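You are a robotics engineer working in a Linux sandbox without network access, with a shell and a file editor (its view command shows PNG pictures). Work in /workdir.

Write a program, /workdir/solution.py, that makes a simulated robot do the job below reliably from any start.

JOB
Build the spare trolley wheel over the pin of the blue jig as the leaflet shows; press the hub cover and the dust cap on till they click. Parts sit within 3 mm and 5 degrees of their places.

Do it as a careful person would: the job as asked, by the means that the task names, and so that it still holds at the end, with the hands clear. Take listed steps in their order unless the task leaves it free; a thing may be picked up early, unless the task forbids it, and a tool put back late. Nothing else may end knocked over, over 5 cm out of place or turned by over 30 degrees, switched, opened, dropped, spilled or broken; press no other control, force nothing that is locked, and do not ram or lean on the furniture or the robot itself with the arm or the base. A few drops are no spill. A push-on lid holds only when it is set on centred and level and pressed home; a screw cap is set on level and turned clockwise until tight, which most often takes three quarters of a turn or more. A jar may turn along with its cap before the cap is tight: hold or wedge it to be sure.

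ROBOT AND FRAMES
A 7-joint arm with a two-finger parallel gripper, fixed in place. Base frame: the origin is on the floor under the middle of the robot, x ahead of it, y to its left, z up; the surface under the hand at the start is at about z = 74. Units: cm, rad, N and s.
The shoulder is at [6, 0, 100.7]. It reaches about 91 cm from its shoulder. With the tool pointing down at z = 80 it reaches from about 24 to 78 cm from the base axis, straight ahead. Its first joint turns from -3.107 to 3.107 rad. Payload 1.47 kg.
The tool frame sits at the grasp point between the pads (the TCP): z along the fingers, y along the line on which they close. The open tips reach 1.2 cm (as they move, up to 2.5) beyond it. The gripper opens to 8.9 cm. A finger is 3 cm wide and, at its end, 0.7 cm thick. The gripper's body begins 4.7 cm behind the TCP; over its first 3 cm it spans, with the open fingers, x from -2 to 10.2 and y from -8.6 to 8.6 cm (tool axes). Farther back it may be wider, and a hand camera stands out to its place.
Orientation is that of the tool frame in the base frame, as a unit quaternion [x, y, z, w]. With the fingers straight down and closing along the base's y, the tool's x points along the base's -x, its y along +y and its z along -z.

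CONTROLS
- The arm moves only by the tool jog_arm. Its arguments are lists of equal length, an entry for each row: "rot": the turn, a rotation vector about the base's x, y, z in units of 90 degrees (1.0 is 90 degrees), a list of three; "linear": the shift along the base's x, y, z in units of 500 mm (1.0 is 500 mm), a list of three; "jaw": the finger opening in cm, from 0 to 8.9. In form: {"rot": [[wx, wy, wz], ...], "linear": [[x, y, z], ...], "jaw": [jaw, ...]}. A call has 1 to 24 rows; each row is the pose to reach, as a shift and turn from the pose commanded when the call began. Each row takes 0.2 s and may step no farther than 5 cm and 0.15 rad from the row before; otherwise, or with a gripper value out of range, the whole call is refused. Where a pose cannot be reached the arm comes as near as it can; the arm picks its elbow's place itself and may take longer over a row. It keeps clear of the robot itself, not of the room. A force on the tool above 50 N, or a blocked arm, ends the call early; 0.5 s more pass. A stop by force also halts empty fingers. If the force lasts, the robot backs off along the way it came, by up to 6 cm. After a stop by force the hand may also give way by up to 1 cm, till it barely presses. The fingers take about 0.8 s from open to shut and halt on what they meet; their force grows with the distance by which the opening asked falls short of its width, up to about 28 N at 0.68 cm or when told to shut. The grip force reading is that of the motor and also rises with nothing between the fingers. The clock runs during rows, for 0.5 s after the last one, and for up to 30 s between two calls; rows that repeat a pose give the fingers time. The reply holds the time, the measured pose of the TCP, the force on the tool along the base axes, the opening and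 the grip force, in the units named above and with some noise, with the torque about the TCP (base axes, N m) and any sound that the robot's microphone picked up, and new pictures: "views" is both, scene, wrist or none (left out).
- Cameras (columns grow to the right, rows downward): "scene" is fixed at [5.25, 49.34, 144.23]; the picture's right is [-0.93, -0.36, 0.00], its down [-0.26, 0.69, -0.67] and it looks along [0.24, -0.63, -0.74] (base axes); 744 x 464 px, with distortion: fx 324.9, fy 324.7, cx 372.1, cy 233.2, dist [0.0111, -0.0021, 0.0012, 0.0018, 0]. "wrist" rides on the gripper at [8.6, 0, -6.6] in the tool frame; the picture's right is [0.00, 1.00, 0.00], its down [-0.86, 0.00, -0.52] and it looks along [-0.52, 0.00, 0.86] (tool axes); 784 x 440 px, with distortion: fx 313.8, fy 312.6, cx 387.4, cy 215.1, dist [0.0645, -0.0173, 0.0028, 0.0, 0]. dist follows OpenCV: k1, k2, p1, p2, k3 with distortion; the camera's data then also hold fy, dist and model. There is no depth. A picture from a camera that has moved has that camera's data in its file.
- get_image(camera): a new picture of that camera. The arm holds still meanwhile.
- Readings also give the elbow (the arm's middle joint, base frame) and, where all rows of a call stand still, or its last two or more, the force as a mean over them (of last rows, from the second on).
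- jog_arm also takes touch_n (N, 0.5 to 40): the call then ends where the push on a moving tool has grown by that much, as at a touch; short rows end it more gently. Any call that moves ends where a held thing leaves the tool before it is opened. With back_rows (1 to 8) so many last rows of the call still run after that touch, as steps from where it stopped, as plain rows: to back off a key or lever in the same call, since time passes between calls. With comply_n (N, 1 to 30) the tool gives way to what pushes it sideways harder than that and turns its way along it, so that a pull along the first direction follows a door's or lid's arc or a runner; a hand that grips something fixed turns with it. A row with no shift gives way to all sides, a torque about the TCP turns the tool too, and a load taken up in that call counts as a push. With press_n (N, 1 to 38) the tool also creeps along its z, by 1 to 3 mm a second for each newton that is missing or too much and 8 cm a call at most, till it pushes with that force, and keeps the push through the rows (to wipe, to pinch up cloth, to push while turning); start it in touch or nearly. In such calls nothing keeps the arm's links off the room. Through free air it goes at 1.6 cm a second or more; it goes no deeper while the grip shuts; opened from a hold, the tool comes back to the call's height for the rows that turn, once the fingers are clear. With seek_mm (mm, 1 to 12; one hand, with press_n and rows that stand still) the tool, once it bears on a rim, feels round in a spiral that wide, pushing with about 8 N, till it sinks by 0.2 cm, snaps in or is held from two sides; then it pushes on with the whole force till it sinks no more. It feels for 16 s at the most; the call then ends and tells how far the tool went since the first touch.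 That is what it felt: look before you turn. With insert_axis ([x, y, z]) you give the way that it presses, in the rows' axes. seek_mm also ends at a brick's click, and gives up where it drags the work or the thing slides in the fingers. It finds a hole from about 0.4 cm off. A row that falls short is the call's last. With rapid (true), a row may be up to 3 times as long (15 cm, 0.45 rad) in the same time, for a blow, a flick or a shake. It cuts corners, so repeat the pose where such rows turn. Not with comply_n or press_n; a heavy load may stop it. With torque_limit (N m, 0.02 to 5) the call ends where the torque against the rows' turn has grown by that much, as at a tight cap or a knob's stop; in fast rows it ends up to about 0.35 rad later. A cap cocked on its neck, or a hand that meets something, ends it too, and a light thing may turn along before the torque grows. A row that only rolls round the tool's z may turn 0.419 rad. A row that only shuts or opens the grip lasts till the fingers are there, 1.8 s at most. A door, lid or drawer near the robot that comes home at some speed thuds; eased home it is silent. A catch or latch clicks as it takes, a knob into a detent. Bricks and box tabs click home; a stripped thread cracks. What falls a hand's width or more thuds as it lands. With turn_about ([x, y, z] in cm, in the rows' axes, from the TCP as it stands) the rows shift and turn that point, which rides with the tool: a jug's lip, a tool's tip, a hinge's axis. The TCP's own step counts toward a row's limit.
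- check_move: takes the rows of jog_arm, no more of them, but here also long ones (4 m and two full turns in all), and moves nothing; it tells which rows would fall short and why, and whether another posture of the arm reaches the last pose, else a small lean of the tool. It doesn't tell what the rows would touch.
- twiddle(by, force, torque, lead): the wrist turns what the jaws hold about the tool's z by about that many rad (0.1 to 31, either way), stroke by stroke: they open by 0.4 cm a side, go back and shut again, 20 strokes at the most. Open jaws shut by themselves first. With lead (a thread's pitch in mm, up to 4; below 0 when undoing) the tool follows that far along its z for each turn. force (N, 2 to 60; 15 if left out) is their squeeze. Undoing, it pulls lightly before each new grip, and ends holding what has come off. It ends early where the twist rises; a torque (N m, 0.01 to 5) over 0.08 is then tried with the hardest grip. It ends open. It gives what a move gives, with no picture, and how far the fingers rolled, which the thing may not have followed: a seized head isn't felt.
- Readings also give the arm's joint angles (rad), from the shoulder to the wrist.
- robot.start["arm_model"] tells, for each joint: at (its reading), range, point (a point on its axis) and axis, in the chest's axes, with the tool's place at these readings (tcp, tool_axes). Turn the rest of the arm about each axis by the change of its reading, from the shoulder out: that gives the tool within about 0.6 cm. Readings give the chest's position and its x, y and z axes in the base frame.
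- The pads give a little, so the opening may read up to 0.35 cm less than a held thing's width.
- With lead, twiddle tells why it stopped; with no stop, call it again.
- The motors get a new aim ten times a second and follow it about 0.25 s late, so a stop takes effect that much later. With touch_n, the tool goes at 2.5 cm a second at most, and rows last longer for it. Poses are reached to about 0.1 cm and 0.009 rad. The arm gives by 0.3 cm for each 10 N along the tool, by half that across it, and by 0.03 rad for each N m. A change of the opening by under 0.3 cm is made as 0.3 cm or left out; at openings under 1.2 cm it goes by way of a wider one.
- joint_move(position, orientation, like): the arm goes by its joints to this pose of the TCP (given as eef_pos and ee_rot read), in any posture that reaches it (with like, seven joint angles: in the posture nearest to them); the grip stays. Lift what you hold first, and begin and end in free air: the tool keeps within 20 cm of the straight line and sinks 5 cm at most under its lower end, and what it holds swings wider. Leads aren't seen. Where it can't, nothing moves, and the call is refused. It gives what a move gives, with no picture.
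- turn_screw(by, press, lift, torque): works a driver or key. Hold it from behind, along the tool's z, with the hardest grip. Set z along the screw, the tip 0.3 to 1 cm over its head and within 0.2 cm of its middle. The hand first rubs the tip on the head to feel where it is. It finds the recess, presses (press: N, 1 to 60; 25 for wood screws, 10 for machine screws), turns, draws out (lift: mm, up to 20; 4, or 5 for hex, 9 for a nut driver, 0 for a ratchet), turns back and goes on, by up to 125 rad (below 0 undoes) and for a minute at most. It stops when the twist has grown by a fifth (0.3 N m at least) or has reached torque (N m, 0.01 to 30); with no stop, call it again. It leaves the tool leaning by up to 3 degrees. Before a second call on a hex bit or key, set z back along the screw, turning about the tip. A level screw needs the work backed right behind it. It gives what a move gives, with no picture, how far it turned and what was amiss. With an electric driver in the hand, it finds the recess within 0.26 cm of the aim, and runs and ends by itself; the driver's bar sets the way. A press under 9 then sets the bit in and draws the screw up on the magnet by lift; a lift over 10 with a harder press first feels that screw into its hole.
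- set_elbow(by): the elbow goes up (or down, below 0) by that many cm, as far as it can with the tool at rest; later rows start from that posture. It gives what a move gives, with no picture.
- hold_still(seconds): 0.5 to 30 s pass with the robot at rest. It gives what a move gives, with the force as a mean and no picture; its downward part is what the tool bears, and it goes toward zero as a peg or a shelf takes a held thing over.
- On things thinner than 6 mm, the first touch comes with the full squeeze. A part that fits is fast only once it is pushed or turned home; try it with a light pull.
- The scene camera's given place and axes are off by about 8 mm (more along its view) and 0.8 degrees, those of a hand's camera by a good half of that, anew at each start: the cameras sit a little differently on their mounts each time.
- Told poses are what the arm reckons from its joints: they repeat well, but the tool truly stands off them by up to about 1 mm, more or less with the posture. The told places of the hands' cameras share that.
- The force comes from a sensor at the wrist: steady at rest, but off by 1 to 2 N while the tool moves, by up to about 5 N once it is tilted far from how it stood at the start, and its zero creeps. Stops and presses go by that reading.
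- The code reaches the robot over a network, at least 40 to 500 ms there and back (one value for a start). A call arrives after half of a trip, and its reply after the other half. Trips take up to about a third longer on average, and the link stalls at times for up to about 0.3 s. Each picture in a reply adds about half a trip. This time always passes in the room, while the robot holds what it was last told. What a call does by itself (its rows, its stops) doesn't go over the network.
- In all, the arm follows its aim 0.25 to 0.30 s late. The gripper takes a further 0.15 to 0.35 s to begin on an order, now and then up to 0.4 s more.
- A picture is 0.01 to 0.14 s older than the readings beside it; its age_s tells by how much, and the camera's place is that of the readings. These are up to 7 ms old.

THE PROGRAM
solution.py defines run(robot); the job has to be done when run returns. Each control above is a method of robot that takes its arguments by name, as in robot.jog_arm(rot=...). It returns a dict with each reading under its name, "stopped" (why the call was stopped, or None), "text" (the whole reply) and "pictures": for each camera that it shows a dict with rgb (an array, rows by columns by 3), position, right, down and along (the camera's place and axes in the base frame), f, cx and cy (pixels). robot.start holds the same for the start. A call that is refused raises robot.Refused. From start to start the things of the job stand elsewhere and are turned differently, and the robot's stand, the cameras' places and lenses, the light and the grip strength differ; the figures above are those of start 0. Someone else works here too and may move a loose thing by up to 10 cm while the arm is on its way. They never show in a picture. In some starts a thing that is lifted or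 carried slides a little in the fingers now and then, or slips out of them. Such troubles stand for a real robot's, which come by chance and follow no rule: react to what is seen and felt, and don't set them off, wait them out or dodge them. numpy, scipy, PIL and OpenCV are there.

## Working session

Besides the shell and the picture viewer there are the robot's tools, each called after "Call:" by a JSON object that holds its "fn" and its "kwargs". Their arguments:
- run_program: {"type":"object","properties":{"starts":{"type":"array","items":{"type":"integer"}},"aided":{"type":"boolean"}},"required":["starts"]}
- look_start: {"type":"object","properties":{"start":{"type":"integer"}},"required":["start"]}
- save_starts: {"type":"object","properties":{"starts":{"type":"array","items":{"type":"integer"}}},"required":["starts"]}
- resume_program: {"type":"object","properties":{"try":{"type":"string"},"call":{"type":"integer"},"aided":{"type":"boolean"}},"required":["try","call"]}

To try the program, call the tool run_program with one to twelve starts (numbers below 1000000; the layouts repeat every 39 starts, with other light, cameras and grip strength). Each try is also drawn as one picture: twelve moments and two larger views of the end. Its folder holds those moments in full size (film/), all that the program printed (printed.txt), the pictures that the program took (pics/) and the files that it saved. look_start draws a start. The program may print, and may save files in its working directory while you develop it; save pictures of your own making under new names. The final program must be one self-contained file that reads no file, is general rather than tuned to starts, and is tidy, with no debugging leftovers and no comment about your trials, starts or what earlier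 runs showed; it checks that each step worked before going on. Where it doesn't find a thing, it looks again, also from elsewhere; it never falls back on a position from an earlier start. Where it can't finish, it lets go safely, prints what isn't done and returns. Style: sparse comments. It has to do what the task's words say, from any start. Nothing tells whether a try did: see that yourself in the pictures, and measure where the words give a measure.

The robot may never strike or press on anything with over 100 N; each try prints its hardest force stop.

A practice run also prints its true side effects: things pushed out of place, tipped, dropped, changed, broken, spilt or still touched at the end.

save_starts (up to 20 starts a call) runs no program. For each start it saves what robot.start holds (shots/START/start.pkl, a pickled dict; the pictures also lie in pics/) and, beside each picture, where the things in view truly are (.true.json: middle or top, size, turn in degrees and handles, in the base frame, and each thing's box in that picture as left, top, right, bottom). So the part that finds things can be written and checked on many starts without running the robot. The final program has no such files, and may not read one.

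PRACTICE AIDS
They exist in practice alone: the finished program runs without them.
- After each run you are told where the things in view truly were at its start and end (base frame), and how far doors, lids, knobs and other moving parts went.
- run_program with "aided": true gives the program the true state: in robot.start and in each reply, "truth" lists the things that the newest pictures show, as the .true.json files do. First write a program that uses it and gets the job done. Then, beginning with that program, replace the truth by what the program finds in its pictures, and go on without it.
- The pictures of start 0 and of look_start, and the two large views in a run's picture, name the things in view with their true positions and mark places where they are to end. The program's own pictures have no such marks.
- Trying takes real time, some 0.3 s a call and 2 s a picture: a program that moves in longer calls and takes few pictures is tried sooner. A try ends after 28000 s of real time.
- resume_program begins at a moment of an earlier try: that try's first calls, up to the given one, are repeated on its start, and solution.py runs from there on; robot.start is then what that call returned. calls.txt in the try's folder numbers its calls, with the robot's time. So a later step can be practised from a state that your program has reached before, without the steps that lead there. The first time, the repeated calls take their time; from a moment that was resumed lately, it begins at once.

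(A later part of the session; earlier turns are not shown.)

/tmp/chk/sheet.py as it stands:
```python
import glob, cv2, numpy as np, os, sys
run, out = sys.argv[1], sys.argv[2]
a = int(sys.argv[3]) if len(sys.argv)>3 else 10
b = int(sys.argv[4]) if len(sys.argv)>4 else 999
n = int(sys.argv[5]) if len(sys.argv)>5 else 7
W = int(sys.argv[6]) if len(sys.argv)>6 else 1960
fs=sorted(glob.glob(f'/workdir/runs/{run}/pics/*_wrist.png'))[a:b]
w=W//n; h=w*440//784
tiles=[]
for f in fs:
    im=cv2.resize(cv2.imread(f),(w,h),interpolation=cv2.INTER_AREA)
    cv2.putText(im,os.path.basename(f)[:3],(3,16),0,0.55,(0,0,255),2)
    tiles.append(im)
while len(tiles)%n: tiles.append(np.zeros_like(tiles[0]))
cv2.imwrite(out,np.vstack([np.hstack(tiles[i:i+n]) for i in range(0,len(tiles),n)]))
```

```bash
cd /workdir && python3 /tmp/chk/sheet.py 055_start439 /tmp/chk/s.png 13 999 3 1200; sed -n '28,$p' runs/055_start439/calls.txt | tr '\n' ';' | sed 's/ s jog_arm//g'; ls runs/055_start439/film; python3 - <<'E'
import glob,cv2,numpy as np
a=cv2.imread('/tmp/chk/s.png'); fs=sorted(glob.glob('/workdir/runs/055_start439/film/*'))[-3:]
b=np.hstack([cv2.resize(cv2.imread(f),(400,300),interpolation=cv2.INTER_AREA) for f in fs])
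cv2.imwrite('/tmp/chk/s.png',np.vstack([a,b]))
E
```

```text
28 39.5 s get_image;29 40.5;30 43.1;31 44.6;32 45.8;33 47.0;34 48.5;35 48.6 s get_image;36 49.9;37 52.1;38 57.0;39 58.3;40 59.4;41 60.8;42 60.9 s get_image;43 63.1;44 63.2 s get_image;45 67.8;46 67.9 s get_image;47 74.4;48 77.1;49 77.2 s get_image;50 78.1;51 81.8;52 83.2;53 84.5;54 85.7;55 86.6;56 91.4;57 91.5 s get_image;58 94.3;59 94.4 s get_image;60 107.9;61 108.0 s get_image;62 112.5;63 112.6 s get_image;64 118.3;65 121.0;66 121.1 s get_image;67 122.2;68 125.4;69 126.9;70 128.1;71 129.6;72 130.9;73 131.7;74 132.6;75 133.6;00_0s.png
01_12s.png
02_17s.png
03_31s.png
04_43s.png
05_48s.png
06_63s.png
07_74s.png
08_91s.png
09_118s.png
10_125s.png
11_134s.png
```

View /tmp/chk/s.png

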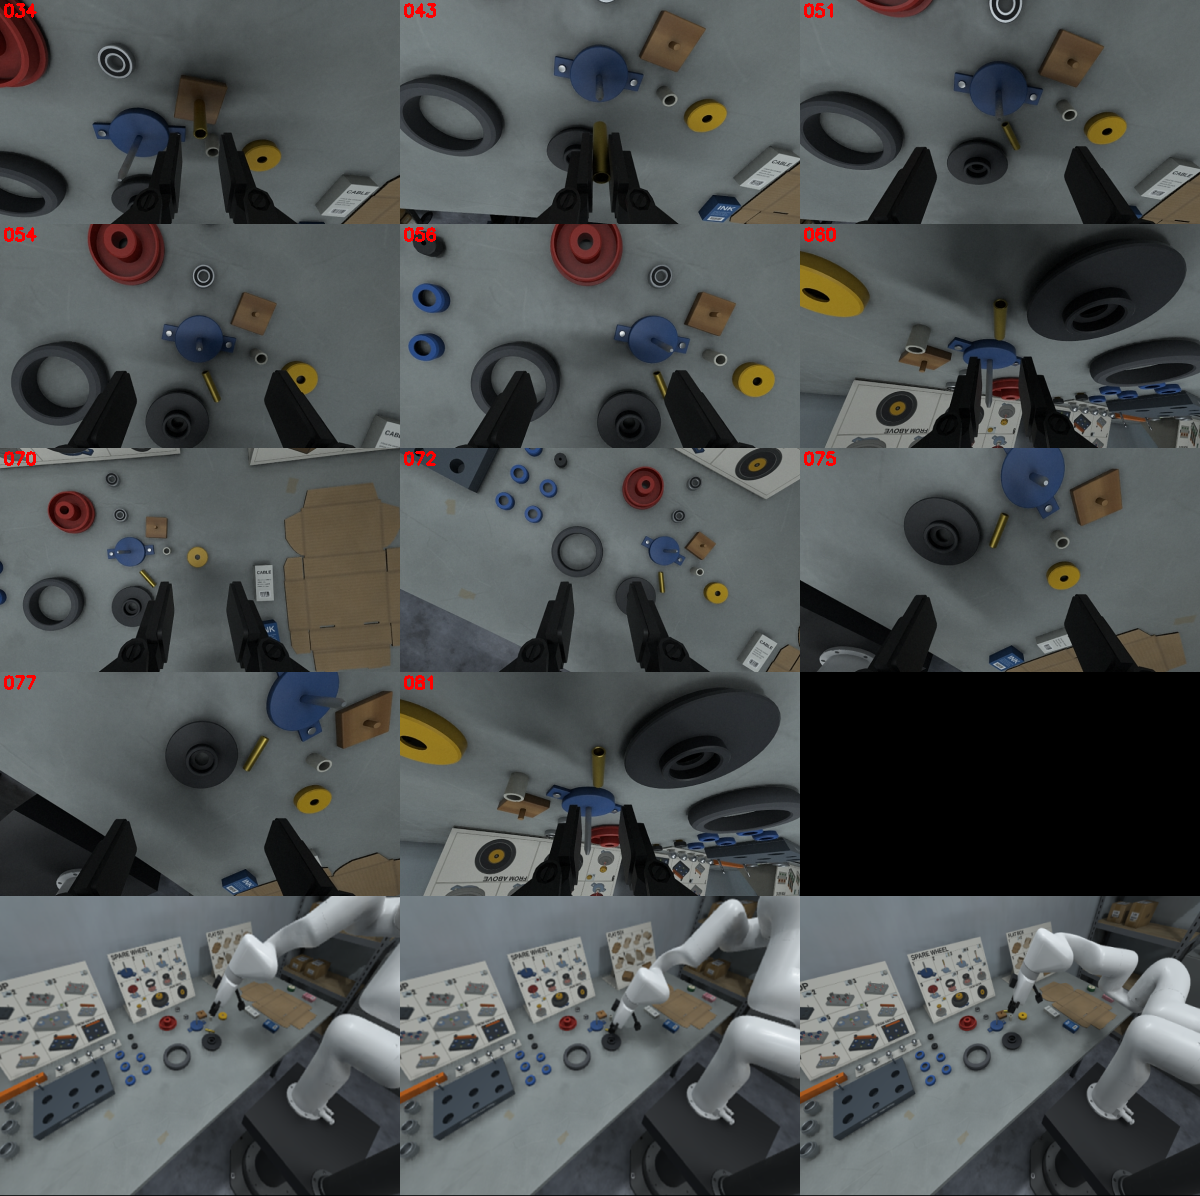

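```bash
cd /workdir && ls && cat build.sh && wc -l src/* && cat src/c_arm.py
```

```text
__pycache__
ba0.py
build.sh
cal0.npy
devlib.py
e1.py
e10.py
e11.py
e12.py
e13.py
e14.py
e15.py
e16.py
e17.py
e18.py
e19.py
e2.py
e20.py
e21.py
e22.py
e23.py
e24.py
e25.py
e26.py
e27.py
e28.py
e29.py
e3.py
e30.py
e31.py
e32.py
e33.py
e34.py
e35.py
e36.py
e37.py
e38.py
e4.py
e40.py
e41.py
e42.py
e43.py
e44.py
e45.py
e5.py
e50.py
e51.py
e52.py
e53.py
e54.py
e55.py
e56.py
e57.py
e6.py
e7.py
e8.py
e9.py
ev.py
ev2.py
jigs.py
kin.py
layouts.pkl
lg.sh
nudge.py
pfit.py
pics
pr.py
prof.py
runs
shots
sm.py
sol_v1.py
sol_v2.py
sol_v3.py
sol_v4.py
sol_v6.py
sol_v7.py
sol_v8.py
solution.py
src
src_v10
src_v11
src_v12
src_v13
src_v2
src_v4
src_v5
src_v7
src_v9
start0
t.py
tmp
tr.py
vis0.py
x1.py
x10.py
x11.py
x12.py
x13.py
x14.py
x2.py
x3.py
x4.py
x5.py
x6.py
x7.py
x8.py
x9.py
#!/bin/bash
# usage: build.sh [final | extra.py]
cd /workdir
if [ "$1" = final ]; then cat src/[a-x]_*.py | grep -v '#DEV$' > solution.py
else cat src/[a-y]_*.py $1 > solution.py; fi
python -m py_compile solution.py
  338 src/a_vision.py
  213 src/b_find.py
   85 src/c_arm.py
  583 src/d_job.py
   28 src/y_dev.py
 1247 total


OPEN = 8.9


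def bearing_of(point):
    return float(np.arctan2(point[1] - SHOULDER[1], point[0] - SHOULDER[0]))


def attitude(yaw, lean=0.0):
    """Tool axes with the camera ahead along yaw and the fingers leaning that way from straight down."""
    return turn([0, 0, yaw]) @ turn([0, -lean, 0]) @ np.diag([1.0, -1.0, -1.0])


def spare_reach(place, axes):
    way = place - 24.67 * axes[:, 2] - SHOULDER
    along = way @ axes[:, 2]
    return 64.9 - np.hypot(along, np.linalg.norm(way - along * axes[:, 2]) - 7.6)


class Arm:
    """Keeps track of the commanded pose, so that moves can be given in the base frame."""

    def __init__(self, robot):
        self.robot, self.jaw, self.clicks, self.swung = robot, OPEN, 0, False
        self.note(robot.start)
        self.place, self.axes = self.told
        picture = robot.start['pictures']['wrist']
        camera = np.array([picture['right'], picture['down'], picture['along']]).T
        self.mount = self.axes.T @ camera, self.axes.T @ (picture['position'] - self.place)
        self.correction = np.zeros(6)

    def note(self, reply):
        self.reply = reply
        self.told = np.array(reply['eef_pos'], float), Rotation.from_quat(reply['ee_rot']).as_matrix()
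        self.force = np.array(reply.get('mean force') or reply['wrist_force'], float)
        self.width = reply['width']
        self.clicks += any(sound in reply['text'].partition('heard')[2] for sound in ('snap', 'click'))
        log('   ', CALLS[0], reply['time'], self.told[0], 'F', self.force, 'w', self.width, *extra(reply), *(['Q', np.array(reply['joint angles']), reply['elbow']] if self.told[1][2, 2] > -0.6 else []))  #DEV

    @property
    def twisted(self):
        """Whether the elbow has gone to the side or the wrist has flipped over."""
        joints = self.reply['joint angles']
        return abs(joints[2]) > 1.2 or abs(joints[4]) > 2.0 or joints[5] < -0.5

    @property
    def fell_short(self):
        return 'out of reach' in self.reply['text'] or 'blocked' in str(self.reply['stopped'])

    def swing(self, place, axes):
        """Goes by the joints into the posture with the elbow up."""
        self.note(self.robot.joint_move(position=place.tolist(), orientation=Rotation.from_matrix(axes).as_quat().tolist(),
                                        like=[bearing_of(place), 0, 0, 1.8, 0, 1.3, 0]))
        self.place, self.axes, self.swung = place, axes, True

    def rows(self, poses, **options):
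        """Runs up to 24 rows. Tells whether all of them were run."""
        spins = [Rotation.from_matrix(axes @ self.axes.T).as_rotvec() for _, axes in poses]
        self.note(self.robot.jog_arm(rot=[(spin / (np.pi / 2)).tolist() for spin in spins], jaw=[float(self.jaw)] * len(poses),
                                     linear=[((place - self.place) / 50).tolist() for place, _ in poses], **options))
        done = not (self.reply['stopped'] or self.fell_short)
        self.place, self.axes = poses[-1] if done else self.told
        return done

    def go(self, place, axes=None, step=3.0, **options):
        """Moves in a straight line, step cm a row. Tells whether it got there."""
        axes = self.axes if axes is None else axes
        spin = Rotation.from_matrix(axes @ self.axes.T).as_rotvec()
        count = int(max(np.linalg.norm(place - self.place) / step, np.linalg.norm(spin) / 0.12)) + 1
        poses = [(self.place + k * (place - self.place), turn(k * spin) @ self.axes) for k in np.arange(1, count + 1) / count]
        return all(self.rows(poses[i:i + 24], **options) for i in range(0, count, 24))

    def grip(self, jaw):
        self.jaw = np.clip(jaw, 0, OPEN)
        self.rows([(self.place, self.axes)])

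    def rest(self):
        self.note(self.robot.hold_still(seconds=0.5))
        return self.force

    def look(self):
        reply = self.robot.get_image(camera='wrist')
        keep(reply, self)  #DEV
        return View(reply['pictures']['wrist'], self.mount, self.correction, self.width)
```

```bash
cd /workdir && cat src/d_job.py
```

```text
PIN_TIP = TABLE + HEIGHT['jig']
# A part whose underside is higher above the jig's plate than this still rests on the sleeve's end.
PERCHED = HEIGHT['sleeve'] - 0.35
# The leaflet's order: each part with its seat above the jig's plate.
STEPS = [('sleeve', 0), ('bearing', 0), ('spacer', 1.0), ('dish', 0), ('tyre', 0.7), ('cover', 2.03), ('bearing', 3.61), ('cap', 3.65)]
CLICKS = ('cover', 'cap')
# Width between the pads, height of the fingers' lowest corner, rise of their end allowed at the part, shift sideways.
GRIP = {'sleeve': (1.2, 2.6, 0.9, 0), 'bearing': (3.2, 0.17, 0.1, 0), 'spacer': (1.8, 0.6, 0.6, 0), 'dish': (4.0, 1.2, 0.6, 0),
        'tyre': (1.75, 1.35, 0.1, 5.28), 'cover': (4.4, 1.72, 0.1, 0), 'cap': (5.07, 0.2, 0.2, 0),
        'upturned dish': (3.76, 2.6, 0.05, 0), 'upturned cover': (0.5, 1.6, 0.1, 4.25), 'upturned cap': (5.07, 0.2, 0.2, 0)}
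# For turning a part over: the hand's lean as it grips, its lean as it lets go, and the TCP's height then.
OVERTURN = {'upturned dish': (-0.7, 1.25, 3.2), 'upturned cover': (-0.7, 1.25, 3.2), 'upturned cap': (1.0, -1.15, 7.4)}
# For pressing a part home: the opening, the height on the part at which the finger tips bear, and the most force.
PRESS = {'sleeve': (2.8, 2.6, 15), 'bearing': (1.7, 1.0, 38), 'spacer': (3.4, 1.0, 20), 'dish': (2.4, 3.0, 30),
         'tyre': (OPEN, 2.46, 30), 'cover': (5.2, 1.58, 42), 'cap': (2.4, 1.32, 42)}
# Views of the jig for the camera's calibration: the tool's turn, and its place from the jig in its own axes.
CALIBRATION = [(0, (0, 0, -24)), (0, (-7, 0, -11)), (-1.3, (0, 0, -11)), (0, (-2, 10, -11)), (0, (-2, -10, -11)),
               (1.3, (0, 0, -11)), (0, (4, 0, -11))]


class Stuck(Exception):
    pass


def clearance(place, axes, opening, points):
    """Least distance from the hand to these points; below 0 where one lies inside it."""
    q, half, tip = (points - place) @ axes, opening / 2, tip_reach(opening)
    q[:, 1] = abs(q[:, 1])
    boxes = [((-1.5, half - 0.5, -5), (1.5, half + 0.7, tip)), ((-1.5, half, -5), (1.5, half + 1.3, tip - 1.9)),
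             ((-1.7, half - 1.2, -8), (1.7, half + 2.9, tip - 4.3)), ((-2, half - 2.4, -8), (2, half + 4.5, tip - 5.6)),
             ((-2, -9, -20), (10.2, 4.6, -4.7)), ((-4.5, -9, -30), (4.5, 4.5, -7.7))]
    gaps = np.array([np.maximum(low - q, q - high) for low, high in boxes])
    return (np.linalg.norm(np.maximum(gaps, 0), axis=-1) + np.minimum(gaps.max(-1), 0)).min(initial=99)


def by_ends(part, axes):
    return abs(part.axis @ axes[:, 1]) > 0.8


def grip_width(part, axes):
    return HEIGHT[part.kind] if by_ends(part, axes) else GRIP[part.kind][0]


def grip_place(part, axes, side):
    width, low, rise, shift = GRIP[part.kind]
    if by_ends(part, axes):
        return part.middle + UP * (0.2 - RADIUS[part.kind]) - axes @ [1.15 * side, 0, tip_reach(HEIGHT[part.kind])]
    if part.lying:
        end = part.middle + part.axis * np.sign(part.axis[:2] @ axes[:2, 0]) * (HEIGHT[part.kind] / 2 - 0.4)
        return end + UP * (0.17 - RADIUS[part.kind]) - axes @ [1.5, 0, tip_reach(width)]
    slope = axes[:, 0] @ part.axis
    inset = min(1.5, rise / (abs(slope) + 1e-6))
    return part.base + part.axis * (low + inset * abs(slope)) - axes @ [(inset - 1.5) * np.sign(slope), side * shift, tip_reach(width)]


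def grip_choices(part, tries, wedged):
    """Ways to hold the tool to a part, each with a cost that changes from try to try."""
    bearing = bearing_of(part.middle)
    if part.lying:
        # Leaning back here lets the hand stand the tube up without getting down to the table.
        for way in (part.axis, -part.axis):
            spin = np.angle((way[0] + 1j * way[1]) * np.exp(-1j * bearing))
            for lean in (-0.45, -0.35, -0.25, -0.15):
                cost = lean + 3 * way[2] + (0.1, 0.1, -0.2)[tries % 3] * abs(spin)
                yield cost, attitude(bearing + np.clip(spin, -2.9, 2.9), lean), 1
            # A tube that lies against something is taken by its ends and laid in the open first.
            spin = np.angle(1j * np.exp(1j * spin))
            for side in (0, 1, -1):
                cost = 0.6 - 2 * wedged + 0.1 * abs(spin) - 0.1 * (side == tries % 3 - 1)
                yield cost, attitude(bearing + np.clip(spin, -2.9, 2.9)), side
        return
    # Leaning adds reach.
    needed_lean = (flat_distance(part.base, SHOULDER) - 66) / 30
    liked_spin = (0, 0, 0.9, 0.9, -0.9, -0.9)[tries % 6]
    tipped = turn(unit(np.cross(UP, part.axis)) * part.tilt)
    for spin in np.arange(-11, 12) * 0.2 if part.tilt > 0.3 else np.arange(-8, 9) * 0.2:
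        for side in (1, -1) if GRIP[part.kind][3] else (1,):
            if part.kind in OVERTURN and part.tilt < 0.2 and abs(spin) > 0.9:
                yield -0.1 * abs(spin) - 0.3, tipped @ attitude(bearing + spin, OVERTURN[part.kind][0]), side
            for lean in np.arange(17) * 0.05:
                axes = tipped @ attitude(bearing + spin, lean)
                cost = lean + 2 * max(0, needed_lean - lean) + 0.1 * abs(spin - liked_spin)
                cost += 3 * max(0, -axes[2, 0] - 0.15) + max(0, abs(axes[2, 1]) - 0.3) + 9 * max(0, axes[2, 2] + 0.53)
                yield cost, axes, side


class Job:
    def __init__(self, robot):
        self.arm = Arm(robot)
        self.stack, self.loose, self.tops, self.undone = [], [], [], []
        self.held, self.fall, self.wedged, self.spin, self.tries = None, None, False, 0.0, 0
        self.leaflets = np.zeros((0, 3))

    @property
    def pin(self):
        return self.stack[0].base

    @property
    def outward(self):
        return unit((self.pin - SHOULDER) * [1, 1, 0])

    @property
    def guard(self):
        """Once things are not where they were, the empty hand moves so that a touch stops it."""
        return {'touch_n': 10} if self.tries else {}

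    def travel(self, place, axes, above=PIN_TIP + 6, **options):
        """Up, across and down."""
        arm = self.arm
        level = max(above, min(arm.place[2], place[2]))
        way = [(np.r_[arm.place[:2], max(level, arm.place[2])], arm.axes), (np.r_[place[:2], max(level, place[2])], axes), (place, axes)]
        return all(arm.go(p, a, **options) for p, a in way if np.linalg.norm(p - arm.place) + np.linalg.norm(a - arm.axes) > 1e-3)

    def rise(self, height=PIN_TIP + 5):
        for _ in range(3):
            if self.arm.place[2] < height - 0.1:
                self.arm.go(np.r_[self.arm.place[:2], height], step=1.5)

    def overview(self, bearing, distance=57, height=31):
        place = np.array([SHOULDER[0] + distance * np.cos(bearing), distance * np.sin(bearing), TABLE + height])
        if self.arm.swung:
            self.travel(place, attitude(bearing, 0.5))
        if self.arm.twisted or not self.arm.swung:
            self.arm.swing(place, attitude(bearing, 0.5))
        return self.arm.look()

    def find_jig(self):
        arm = self.arm
        for bearing in (0.3, -0.25, 0.8, -0.8, 0.05, 1.3, -1.3):
            jig = TopView(self.overview(bearing)).spots('jig')[0]
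            log('jig', show(jig))  #DEV
            if jig.match < 0.3:
                continue
            views = [self.overview(bearing_of(jig.base))]
            for spin, offset in CALIBRATION:
                axes = attitude(bearing_of(jig.base) + spin)
                arm.go(jig.base + axes @ offset, axes)
                views.append(arm.look())
            correction, jig = calibrate(views, jig)
            log('cal', correction * [1, 1, 1, 100, 100, 100], show(jig))  #DEV
            if jig.match > 0.7:
                arm.correction, self.stack = correction, [jig]
                return
        raise Stuck('the blue jig was not found')

    def spots(self, top, kind):
        found = top.spots(kind)
        for other in ('upturned ' + kind, 'lone ' + kind):
            if self.tries and other in RINGS:
                found += [Body(kind, spot.base, match=spot.match) for spot in top.spots(other)]
        nearest = 3
        if self.tries and kind in TUBES:
            ledges = [body for body in self.stack + self.loose if body.kind in LEDGE and body.match > 0.3]
            for spot in found:
                spot.base += (spot.base[2] < PLATE) * top.ledge_shift(spot.base + UP * HEIGHT[kind], ledges)
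            found, nearest = found + top.lying_spots(kind, ledges), 0.7
        return [spot for spot in found if spot.match > 0.2 and nearest < flat_distance(spot.middle, self.pin) < 45
                and flat_distance(spot.middle, SHOULDER) < 90]

    def survey(self, kinds, looks):
        """Lists where loose parts of these kinds seem to lie."""
        self.tops = [TopView(self.overview(bearing_of(self.pin) + spin, distance)) for spin, distance in looks]
        found = [spot for top in self.tops for kind in kinds for spot in self.spots(top, kind)]
        self.loose = [part for part in self.loose if part.kind not in kinds]
        for part in sorted(found, key=lambda part: -part.match):
            if all(flat_distance(part.middle, other.middle) > (3 if other.kind == part.kind else 2) for other in self.loose):
                self.loose.append(part)
        log('loose', *[f'{p.kind} {p.base[:2].round()} {p.match:.2f};' for p in self.loose])  #DEV

    def neighbours(self, part):
        return [other for other in self.loose if other.match > 0.4 and flat_distance(other.middle, part.middle) > 2]

    def plan_grip(self, part):
        """The way to hold the tool that is in reach, keeps clear of the other things and leans least."""
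        points = np.vstack([body.outline(part.base + UP * 9)[0] for body in self.stack + self.neighbours(part)] +
                           [self.leaflets[np.linalg.norm(self.leaflets - part.base, axis=1) < 22]])
        options = []
        for cost, axes, side in grip_choices(part, self.tries, self.wedged):
            place = grip_place(part, axes, side)
            gap = clearance(place, axes, grip_width(part, axes) + 1.6, points)
            cost += max(0, 1.5 - spare_reach(place, axes)) + max(0, 1.2 - gap) + 1.5 * (part.lying and gap < 0)
            options.append((cost, axes, side))
        return min(options, key=lambda option: option[0])[1:]

    def close_look(self, guess):
        """Looks for the part from just above where it should be."""
        upright = Body(guess.kind, np.r_[guess.middle[:2], guess.base[2]])
        axes, side = self.plan_grip(upright)
        place = grip_place(upright, axes, side) + UP * 10
        for _ in range(15):
            if min(clearance(place - back * self.outward, axes, OPEN, self.leaflets) for back in (0, 10)) < 1:
                # Leaning keeps the part in the picture.
                place, axes = place + 0.5 * UP - self.outward, turn(0.035 * np.cross(self.outward, UP)) @ axes
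        self.arm.jaw = OPEN
        self.travel(place, axes, **self.guard)
        view, found = self.arm.look(), []
        for spot in self.spots(TopView(view), guess.kind):
            part = locate(view, spot, 0.4, self.stack)
            if self.tries and guess.kind not in TUBES:
                askew = locate_askew(view, spot, self.stack)
                part = askew if askew.match > max(part.match + 0.15, 0.4) else part
                part = either_way(part, lambda kind: locate(view, Body(kind, spot.base), 0.6, self.stack))
            log('close', round(spot.match, 2), show(part))  #DEV
            doubt = max(0, 1 - spot.match - part.match)
            if part.match > 0.25 and doubt < 0.28:
                found.append((flat_distance(part.middle, guess.middle) + 40 * doubt, part))
        found = [part for _, part in sorted(found, key=lambda option: option[0])]
        if any(part.lying for part in found):
            # From one side alone, a standing tube looks much like a lying one.
            self.arm.go(self.arm.place + axes[:, 1] * 8 * (-1) ** self.tries, **self.guard)
            views = [view, self.arm.look()]
            found = [best_of(locate_fallen(views, part, self.stack) if part.lying else
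                             refine(views, part, (0.3, 0.3, 0.05), others=self.stack) for part in found)]
            log('fallen', show(found[0]), found[0].middle, round(np.degrees(found[0].tilt)), truth(self.arm, guess.kind, found[0]))  #DEV
        return found[0] if found else None

    def look_round(self, kind, point):
        """Looks for a flat part where it fell."""
        self.arm.jaw = OPEN
        views = [self.overview(bearing_of(point) + spin, flat_distance(point, SHOULDER) - 6, 18) for spin in (0.03, -0.15)]
        find = lambda kind: locate_dropped(views, kind, np.r_[point[:2], TABLE])
        part = either_way(find(kind), find)
        log('dropped', show(part), part.middle, round(np.degrees(part.tilt)), truth(self.arm, kind, part))  #DEV
        return part if part.match > 0.3 else None

    def seek(self, kind):
        fall, self.fall = self.fall, None
        part = self.look_round(kind, fall) if fall is not None and kind not in TUBES else None
        if part:
            return part
        for looks in ((), ((-0.3, 49), (0.3, 49)), ((0, 42), (-0.55, 57), (0.55, 57)), ((-0.15, 64), (0.15, 64))):
            if looks:
                self.survey([kind], looks)
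            guesses = [part for part in self.loose if part.kind == kind and (self.tries or part.match > 0.3)]
            for guess in sorted(guesses, key=lambda part: -part.match)[:3]:
                self.loose.remove(guess)
                part = self.close_look(guess)
                if part:
                    return part
            self.tries += 1
        raise Stuck(f'the {kind} was not found')

    def pick(self, part):
        """Grips the part and lifts it. Tells whether it is held so that it can go over the pin."""
        arm, (_, low, _, shift) = self.arm, GRIP[part.kind]
        axes, side = self.plan_grip(part)
        width, self.wedged = grip_width(part, axes), part.lying and not by_ends(part, axes)
        hover = UP * 5 if part.lying else part.axis * (HEIGHT[part.kind] - low + 1.5 + min(part.tilt, 0.3) * RADIUS[part.kind])
        arm.jaw = width + 1.6
        if not self.travel(grip_place(part, axes, side) + hover, axes, **self.guard):
            return False
        part = locate(arm.look(), part, 0.5, self.stack, lean=0.05 if part.tilt > 0.01 else 1e-4)
        log('hover', show(part), 'lean %.2f' % np.arcsin(axes[2, 0]), truth(arm, part.kind, part))  #DEV
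        place = grip_place(part, axes, side)
        if part.match < 0.22 or not arm.go(place + hover):
            return False
        arm.go(place, step=0.4, touch_n=6)
        if np.linalg.norm(arm.place - place) > (0.25 if self.wedged else 0.8 if part.lying else 0.5):
            arm.go(place + hover, step=1.5)
            return False
        arm.grip(0)
        if abs(arm.width - width) > 0.4:
            return False
        self.held = held = part.moved(arm.told[1].T, -arm.told[1].T @ arm.told[0])
        self.wedged = False
        if by_ends(part, axes):
            log('NOTE ends')  #DEV
< truncated lines 270-284 >
...lf):
        return self.held.moved(self.arm.told[1], self.arm.told[0])

    def lean(self):
        """The hand's lean at which the held part is upright."""
        return np.arctan2(self.held.axis[0], -self.held.axis[2])

    def let_go(self):
        self.held, self.spin = None, 0.0
        self.arm.grip(self.arm.width + 1.2)
        self.rise()
        if self.arm.twisted:
            self.overview(bearing_of(self.pin))

    def pose_for(self, point, spin=0.0):
        """The tool pose that stands the held part upright on point."""
        axes = attitude(bearing_of(self.pin) + self.spin + spin, self.lean())
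        axes = turn(np.cross(axes @ self.held.axis, UP)) @ axes
        return point - axes @ self.held.base, axes

    def sight(self):
        """Holds the part upright beside the pin and measures how it sits in the fingers."""
        back = self.outward * (min(RADIUS[self.held.kind], 4) + 1)
        place, axes = self.pose_for(np.r_[self.pin[:2], PIN_TIP + 2] - back)
        if not (self.travel(place, axes, place[2]) and self.holds()):
            return False
        view = self.arm.look()
        guess = self.held.moved(view.tool_axes, view.tool)
        seen = locate_held(view, guess)
        log('sight', show(guess), '|', show(seen), seen.middle, truth(self.arm, seen.kind, seen))  #DEV
        self.held = seen.moved(view.tool_axes.T, -view.tool_axes.T @ view.tool)
        return seen.match > 0.25 or seen.kind in TUBES or self.tries > 2

    def work_down(self, pose, level_now, seat, limit, turn_above, click=False):
        """Pushes down step by step; against resistance the hand circles, and above that level it also turns."""
        arm, clicks = self.arm, self.arm.clicks
        zero = arm.rest()[2]
        arm.go(*pose(seat - 0.3, 0), step=0.25, touch_n=3)
        aim = lowest = level_now()
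        spin = force = drag = idle = 0
        wanted = limit if click else 8
        for count in range(70):
            stuck = level_now() > lowest - 0.06
            drag = drag if stuck else force
            if arm.clicks > clicks if click else level_now() < seat + 0.15 and force > min(drag + 3, 0.8 * limit):
                return click or level_now() > seat - 0.6
            idle = idle + 1 if stuck and force > 0.8 * limit else 0
            wanted = min(limit, wanted + 2.5 * (stuck and force > wanted - 4))
            lowest = min(lowest, level_now())
            if idle > 6 or lowest < seat - 0.9 or arm.fell_short:
                return False
            drop = np.clip((wanted - force) / 25, -0.3, 0.35)
            turning = (0.09 if count % 28 < 14 else -0.09) * (force > 4 and lowest > turn_above)
            radius = 0.05 * idle + 0.07 * (force > 4)
            poses = []
            for k in (0.2, 0.4, 0.6, 0.8, 1, 1, 1) if radius else (0.5, 1, 1, 1):
                place, axes = pose(aim - k * drop, spin + k * turning)
                phase = 2.5 * np.pi * k + count
                poses.append((place - 0.015 * force * self.outward + radius * (k < 1) * np.array([np.cos(phase), np.sin(phase), 0]), axes))
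            arm.rows(poses)
            aim, spin, force = aim - drop, spin + turning, arm.force[2] - zero
            if arm.reply['stopped']:
                aim = level_now()
        return False

    def insert(self, seat):
        """Brings the held part down over the pin and lets it go there. Tells whether that worked."""
        arm = self.arm
        level_now = lambda: self.carried().base[2] - PLATE
        pose = lambda level, spin=0: self.pose_for(np.r_[aim, PLATE + level], spin)
        clear, threaded = PIN_TIP - PLATE + 2, HEIGHT['sleeve'] + 0.3
        for offset in (0, 0, 0.25, -0.25):
            if not self.sight():
                return False
            aim = target = (self.pin + offset * turn(UP * self.spin) @ self.outward)[:2]
            arm.go(*pose(clear))
            if arm.go(*pose(threaded), step=0.3, touch_n=3.5):
                for _ in range(3):
                    miss = target - self.carried().base[:2]
                    if np.linalg.norm(miss) > 0.035:
                        aim = aim + 0.7 * miss
                        arm.go(*pose(threaded))
                # A bearing is so close a fit that it binds at some angles.
                for spin in np.arange(7 if self.held.kind == 'bearing' else 1) * 0.12:
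                    if spin:
                        log('NOTE turn', round(level_now(), 2))  #DEV
                        arm.rows([pose(threaded, spin - 0.12)] * 2 + [pose(threaded, spin)] * 2)
                    arm.go(*pose(seat - 0.3, spin), step=0.12, touch_n=3.5)
                    if level_now() < PERCHED or not self.holds():
                        break
            log('lowered to', round(level_now(), 2))  #DEV
            if not self.holds():
                return False
            if level_now() < threaded - 0.05:
                # A flat hand reaches below the tube, and has no room to turn.
                slack, turn_above = (0.8, clear) if self.spin else (0.1, 0)
                if self.held.kind in TUBES and level_now() > seat + slack:
                    self.work_down(pose, level_now, seat, 10, turn_above)
                    log('worked to', round(level_now(), 2))  #DEV
                self.let_go()
                return True
            arm.go(*pose(clear), step=1)
        return False

    def free_spot(self, part, radius=0):
        """The nearest bare place on the table that takes the part, or at least that radius, clear of the wheel."""
        radius, options = max(radius, RADIUS[part.kind]), []
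        for top in self.tops:
            points, room = top.points[::7, ::7], top.room(part)[::7, ::7] - radius
            distance = lambda point: np.linalg.norm(points - point[:2], axis=-1)
            for other in self.neighbours(part) + [Body('tyre', self.pin)]:
                room = np.minimum(room, distance(other.base) - RADIUS[other.kind] - radius)
            cost = distance(part.base) + 20 * np.maximum(3 - room, 0) + 5 * np.maximum(abs(distance(SHOULDER) - 52) - 12, 0)
            cost += 5 * np.maximum(distance(self.pin) - 22, 0)
            best = np.unravel_index(cost.argmin(), cost.shape)
            options.append((cost[best], *points[best]))
        log('spot', np.array(min(options)))  #DEV
        return np.r_[min(options)[1:], TABLE]

    def put_down(self, spot, axes=None):
        arm = self.arm
        if self.spin:
            self.overview(bearing_of(self.pin))
            axes = attitude(bearing_of(spot), self.lean() - np.pi / 2)
        axes = arm.axes if axes is None else axes
        place = spot - axes @ self.held.base
        self.travel(place + UP * 10, axes, place[2] + 10)
        for touch in (3, 6):
            if self.holds() and arm.place[2] > place[2] + 1:
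                arm.go(place - UP * 0.5, axes, step=0.4, touch_n=touch)
        self.let_go()

    def turn_over(self, part):
        """Grips an upturned part leaning one way, and sets it on its edge leaning the other way, so that it tips over."""
        arm, (first, last, height) = self.arm, OVERTURN[part.kind]
        self.fall = spot = self.free_spot(part, 10)
        if not self.pick(part):
            self.fall = part.middle
            return self.let_go()
        gripped = arm.axes
        log('NOTE flip', round(self.lean(), 2), spot)  #DEV
        if abs(self.lean() - first) > 0.15:
            return self.put_down(spot)
        across = np.copysign(np.pi / 2 - 0.25 * np.sign(last), np.cross(spot - SHOULDER, gripped[:, 0])[2])
        axes = attitude(bearing_of(spot) + across, last)
        place = spot + UP * height + axes[:, 2] * [4, 4, 0]
        self.travel(place + UP * 10, axes, PIN_TIP + 9)
        arm.go(place, axes, step=0.5, touch_n=3)
        if arm.place[2] > place[2] + 2.5:
            return self.put_down(spot, gripped)
        self.fall = place
        arm.grip(arm.width + 1.0)
        arm.go(arm.place - 1.8 * RADIUS[part.kind] * axes[:, 2], step=0.7, touch_n=10)
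        self.let_go()

    def make_room(self, kinds, point, radius):
        """Moves aside the loose parts that lie within radius of the point."""
        crowds = lambda part, gap: flat_distance(part.base, point) < radius + RADIUS[part.kind] + gap
        for _ in range(6):
            self.survey(kinds, ((0.2, 57), (-0.2, 57)))
            near = [self.close_look(part) for part in self.loose if part.kind in kinds and crowds(part, 1.2)]
            near = [part for part in near if part and crowds(part, 0.8)]
            if not near:
                return
            log('NOTE room', near[0].kind)  #DEV
            spot = self.free_spot(near[0])
            if self.pick(near[0]):
                self.put_down(spot)
            else:
                self.let_go()

    def look_at_pin(self, spin):
        self.arm.jaw = OPEN
        self.travel(self.pin + UP * 13, attitude(bearing_of(self.pin) + spin), 0)
        return self.arm.look()

    def sleeve_shows(self):
        end = Body('lone sleeve', np.r_[self.pin[:2], PLATE])
        return any(has_colour(self.look_at_pin(spin), end, 0.05) for spin in (0, 0.7, -0.7))

    def inspect(self, kind, seat, spin=0.0):
        """The part as it sits on the pin; its match is 0 where it does not show there."""
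        view = self.look_at_pin(spin)
        guess = Body(kind, np.r_[self.pin[:2], PLATE + seat])
        starts = [guess] + search(view, guess, np.arange(-0.3, 6 - seat, 0.06)[:, None] * UP, self.stack)
        part = best_of(refine([view], start, (0.05, 0.05, 0.3), 0.05, self.stack) for start in starts)
        log('inspect', show(part), 'level', round(part.base[2] - PLATE, 2), 'unc %.2f' % uncovered(view, part, self.stack), truth(self.arm, kind, part))  #DEV
        # The bare pin has nearly the sleeve's outline.
        if part.match < max(uncovered(view, part, self.stack), 0.42 if kind == 'sleeve' else 0.25):
            part.match = 0.0
        return part

    def press(self, part, seat):
        """Presses the part on with both finger tips, a tube by its sides. Tells whether it was felt or heard to go home."""
        arm, tube = self.arm, part.kind in TUBES
        jaw, face, limit = PRESS[part.kind]
        above = PLATE + face + tip_reach(jaw)
        pose = lambda level, spin: (np.r_[self.pin[:2], above + level], attitude(bearing_of(self.pin) + spin))
        level_now = lambda: arm.told[0][2] - above
        arm.jaw = jaw
        arm.go(*pose(level_now(), 0))
        lead = 0 if tube else 0.8 + RADIUS[part.kind] * np.sin(part.tilt)
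        arm.go(*pose(part.base[2] - PLATE + lead, 0), step=0.5, touch_n=5)
        if tube:
            arm.grip(0)
        done = self.work_down(pose, level_now, seat, limit, 0 if tube else PERCHED, part.kind in CLICKS)
        log('pressed', done, round(level_now(), 2), arm.force)  #DEV
        if tube:
            arm.grip(jaw)
        self.rise()
        return done

    def fetch(self, kind, seat):
        """Brings a part of that kind onto the pin. Tells whether it seems to be there."""
        log('STEP', kind, self.tries); checkpoint(self)  #DEV
        part = self.seek(kind)
        if part.kind == kind and self.pick(part) and self.insert(seat):
            return True
        self.loose = [other for other in self.loose if other.kind != kind]
        if part.kind != kind:
            self.turn_over(part)
        elif self.holds():
            self.loose.append(Body(kind, self.free_spot(part, 5 * part.lying)))
            self.put_down(self.loose[-1].base)
        elif self.held:
            self.fall = self.carried().middle
            self.loose.append(Body(kind, np.r_[self.fall[:2], TABLE]))
            log('NOTE SLIP', self.carried().base)  #DEV
            self.let_go()
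            return flat_distance(self.loose[-1].base, self.pin) < 2 and self.inspect(kind, seat).match > 0.32
        else:
            self.let_go()
            if part.lying and not self.wedged:
                self.make_room(['dish', 'tyre', 'cover', 'cap'], part.middle, 2)
        return False

    def settle(self, kind, seat):
        """Sees that the part is down on its seat, and helps it there. Tells whether it is on the pin at all."""
        pressed = False
        for spin in (0, 0, 0.7, -0.7, 0.3):
            part = self.inspect(kind, seat, spin)
            seen, gap = part.match > 0, part.base[2] - PLATE - seat
            down = seen and part.tilt < 0.15 and -0.6 < gap < (0.4 if pressed or kind in CLICKS else 0.22)
            if (down or not seen) if pressed else (down and kind not in CLICKS):
                return True
            if kind in TUBES:
                # Lifting a tube that is stuck half way would pull out what is inside it.
                started = seen and seat + gap < PERCHED
            else:
                started = part.tilt < 0.2 and (gap < 0.7 or kind not in CLICKS)
            if started:
                pressed = self.press(part, seat)
            elif seen:
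                log('NOTE regrip')  #DEV
                if not (self.pick(part) and self.insert(seat)):
                    if self.holds():
                        raise Stuck(f'the {kind} could not be set straight')
                    self.let_go()
        if down:
            self.undone.append(f'the {kind} was not heard to click')
        elif seen:
            raise Stuck(f'the {kind} is not down on its seat')
        return seen

    def build(self):
        self.find_jig()
        self.survey(list(dict(STEPS)), ((0.25, 57), (-0.25, 57)))
        self.leaflets = np.reshape([point for top in self.tops for point in top.leaflets(self.pin)], (-1, 3))
        for kind, seat in STEPS:
            self.fall, self.tries = None, 0
            if kind == 'dish':
                self.make_room(['tyre', 'cover', 'bearing', 'cap'], self.pin, RADIUS['dish'])
            if kind == 'tyre':
                self.make_room(['cover', 'bearing', 'cap'], self.pin, RADIUS['tyre'])
            while not (self.fetch(kind, seat) and self.settle(kind, seat)):
                self.tries += 1
                if self.tries > 14:
                    raise Stuck(f'the {kind} could not be put on the pin')
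            self.stack.append(Body(kind, np.r_[self.pin[:2], PLATE + seat]))
            if not self.sleeve_shows():
                raise Stuck('the sleeve is not on the pin')

    def withdraw(self):
        if self.holds():
            self.rise()
            self.put_down(self.free_spot(self.carried()))
        self.let_go()
        self.rise(TABLE + 25)


def run(robot):
    robot = Counted(robot)  #DEV
    job = Job(robot)
    for action in (job.build, job.withdraw):
        try:
            action()
        except (Stuck, robot.Refused, ValueError, cv2.error) as trouble:
            job.undone.append(str(trouble))
    job.undone += [f'the {kind} is not fitted' for kind, _ in STEPS[max(len(job.stack) - 1, 0):]]
    print('Not done: ' + '; '.join(job.undone) if job.undone else 'The wheel is built.')
```

```bash
cd /workdir && sed -n 262,290p src/d_job.py; cat src/y_dev.py; cat x12.py; ls runs | tail -15; cat runs/055_start439/calls.txt | tail -45; cat runs/055_start439/printed.txt
```

```text
            return False
        arm.grip(0)
        if abs(arm.width - width) > 0.4:
            return False
        self.held = held = part.moved(arm.told[1].T, -arm.told[1].T @ arm.told[0])
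        self.wedged = False
        if by_ends(part, axes):
            log('NOTE ends')  #DEV
            return False
        # The pads centre the part and set it square to their closing line.
        axis = unit(held.axis * [1, 0, 1]) * (np.sign(held.axis[0]) if part.lying else 1)
        self.held = Body(part.kind, held.middle * [1, 0, 1] + [0, side * shift, 0] - axis * HEIGHT[part.kind] / 2, axis)
        arm.go(arm.place + UP * 2, step=0.7)
        if part.lying and self.holds():
            # The hand has to lie nearly flat to stand the tube up; pointing across keeps the forearm off the table.
            self.spin = -np.copysign(1.2, bearing_of(self.pin))
            self.travel(self.pin + UP * 20, attitude(bearing_of(self.pin)))
        return self.holds()

    def holds(self):
        return self.held is not None and abs(self.arm.width - grip_width(self.held, np.eye(3))) < 0.5

    def carried(self):
        return self.held.moved(self.arm.told[1], self.arm.told[0])

    def lean(self):
        """The hand's lean at which the held part is upright."""
        return np.arctan2(self.held.axis[0], -self.held.axis[2])



import pickle  #DEV
np.set_printoptions(precision=2, suppress=True, linewidth=200)  #DEV
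LOG = open('log.txt', 'w')  #DEV
SHOTS = [0]  #DEV
def log(*a, **k): print(*a, **k, file=LOG, flush=True)  #DEV
def extra(r): return [l for l in r['text'].split('\n') if not l.startswith(('chest', 'elbow', 'joints allow', 'joint angles', 'ee_rot', 'time', 'eef', 'wrist', 'width', 'grip', 'mean', 'stops so'))]  #DEV
def keep(reply, arm):  #DEV
    d = dict(reply); d['state'] = {k: v for k, v in arm.reply.items() if k != 'pictures'}; d['cal'] = arm.correction; d['mount'] = arm.mount  #DEV
    pickle.dump(d, open('v%03d.pkl' % SHOTS[0], 'wb')); log('  picture', SHOTS[0]); SHOTS[0] += 1; arm.truth = reply.get('truth')  #DEV
def show(b): return f'{b.kind} {b.base} ax {np.degrees(b.axis[:2]).round(1)} m {b.match:.2f}'  #DEV
def truth(arm, kind, near=None):  #DEV
    kind = kind.split()[-1]  #DEV
    t = [(t['centre'], t['tilt'], t['yaw']) for t in arm.truth or [] if t['name'].endswith(kind) or t['name'].startswith(kind)]  #DEV
    return ('TRUE', *(sorted(t, key=lambda t: np.linalg.norm(t[0] - near.middle))[:1] if near else t)) if t else ''  #DEV
CALLS = [0]  #DEV
class Counted:  #DEV
    def __init__(s, r): s.r = r; s.start = r.start; s.Refused = r.Refused  #DEV
    def __getattr__(s, n):  #DEV
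        def f(**k): CALLS[0] += 1; return getattr(s.r, n)(**k)  #DEV
        return f  #DEV
def checkpoint(job):  #DEV
    a = job.arm; P = lambda L: [(b.kind, b.base, b.axis, b.match) for b in L]  #DEV
    pickle.dump(dict(arm={k: v for k, v in a.__dict__.items() if k != 'robot'}, stack=P(job.stack), loose=P(job.loose), leaflets=job.leaflets), open('state%03d.pkl' % CALLS[0], 'wb'))  #DEV
def revive(robot, path):  #DEV
    d = pickle.load(open(path, 'rb')); arm = Arm.__new__(Arm); arm.__dict__.update(d['arm']); arm.robot = Counted(robot); CALLS[0] = int(path[-7:-4])  #DEV
    job = Job.__new__(Job); job.arm = arm; job.stack = [Body(*b) for b in d['stack']]; job.loose = [Body(*b) for b in d['loose']]; job.wedged = False; job.leaflets = d.get('leaflets', np.zeros((0, 3))); job.tops, job.undone, job.held, job.fall, job.spin, job.tries = [], [], None, None, 0.0, 0; return job  #DEV


def run(robot):
    robot = Counted(robot)
    robot.start = dict(robot.start, pictures=robot.get_image(camera='wrist')['pictures'])
    job = Job(robot); job.arm.swung = True
    job.arm.correction = np.array([-0.25157134014577737, -0.2969754463226445, -0.1047996420221237, -0.001839297244943363, -0.007047364292561087, 0.0017073328637065355])
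    job.stack = [Body('jig', [65.5416867019387, 5.837349273254093, 74.0], match=1)]
    for kind, seat in STEPS[:2]:
        job.stack.append(Body(kind, np.r_[job.pin[:2], PLATE + seat]))
    print(job.settle(*STEPS[2]), job.sleeve_shows())
054_start432
054_start433
054_start434
055_start434
055_start435
055_start436
055_start437
055_start438
055_start439
055_start440
055_start441
055_start442
055_start443
055_start444
055_start445
31 44.6 s jog_arm
32 45.8 s jog_arm
33 47.0 s jog_arm
34 48.5 s jog_arm
35 48.6 s get_image
36 49.9 s jog_arm
37 52.1 s jog_arm
38 57.0 s jog_arm
39 58.3 s jog_arm
40 59.4 s jog_arm
41 60.8 s jog_arm
42 60.9 s get_image
43 63.1 s jog_arm
44 63.2 s get_image
45 67.8 s jog_arm
46 67.9 s get_image
47 74.4 s jog_arm
48 77.1 s jog_arm
49 77.2 s get_image
50 78.1 s jog_arm
51 81.8 s jog_arm
52 83.2 s jog_arm
53 84.5 s jog_arm
54 85.7 s jog_arm
55 86.6 s jog_arm
56 91.4 s jog_arm
57 91.5 s get_image
58 94.3 s jog_arm
59 94.4 s get_image
60 107.9 s jog_arm
61 108.0 s get_image
62 112.5 s jog_arm
63 112.6 s get_image
64 118.3 s jog_arm
65 121.0 s jog_arm
66 121.1 s get_image
67 122.2 s jog_arm
68 125.4 s jog_arm
69 126.9 s jog_arm
70 128.1 s jog_arm
71 129.6 s jog_arm
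72 130.9 s jog_arm
73 131.7 s jog_arm
74 132.6 s jog_arm
75 133.6 s jog_arm
Not done: it found no way there; nothing moved; it found no way there; nothing moved; the sleeve is not fitted; the bearing is not fitted; the spacer is not fitted; the dish is not fitted; the tyre is not fitted; the cover is not fitted; the bearing is not fitted; the cap is not fitted
```

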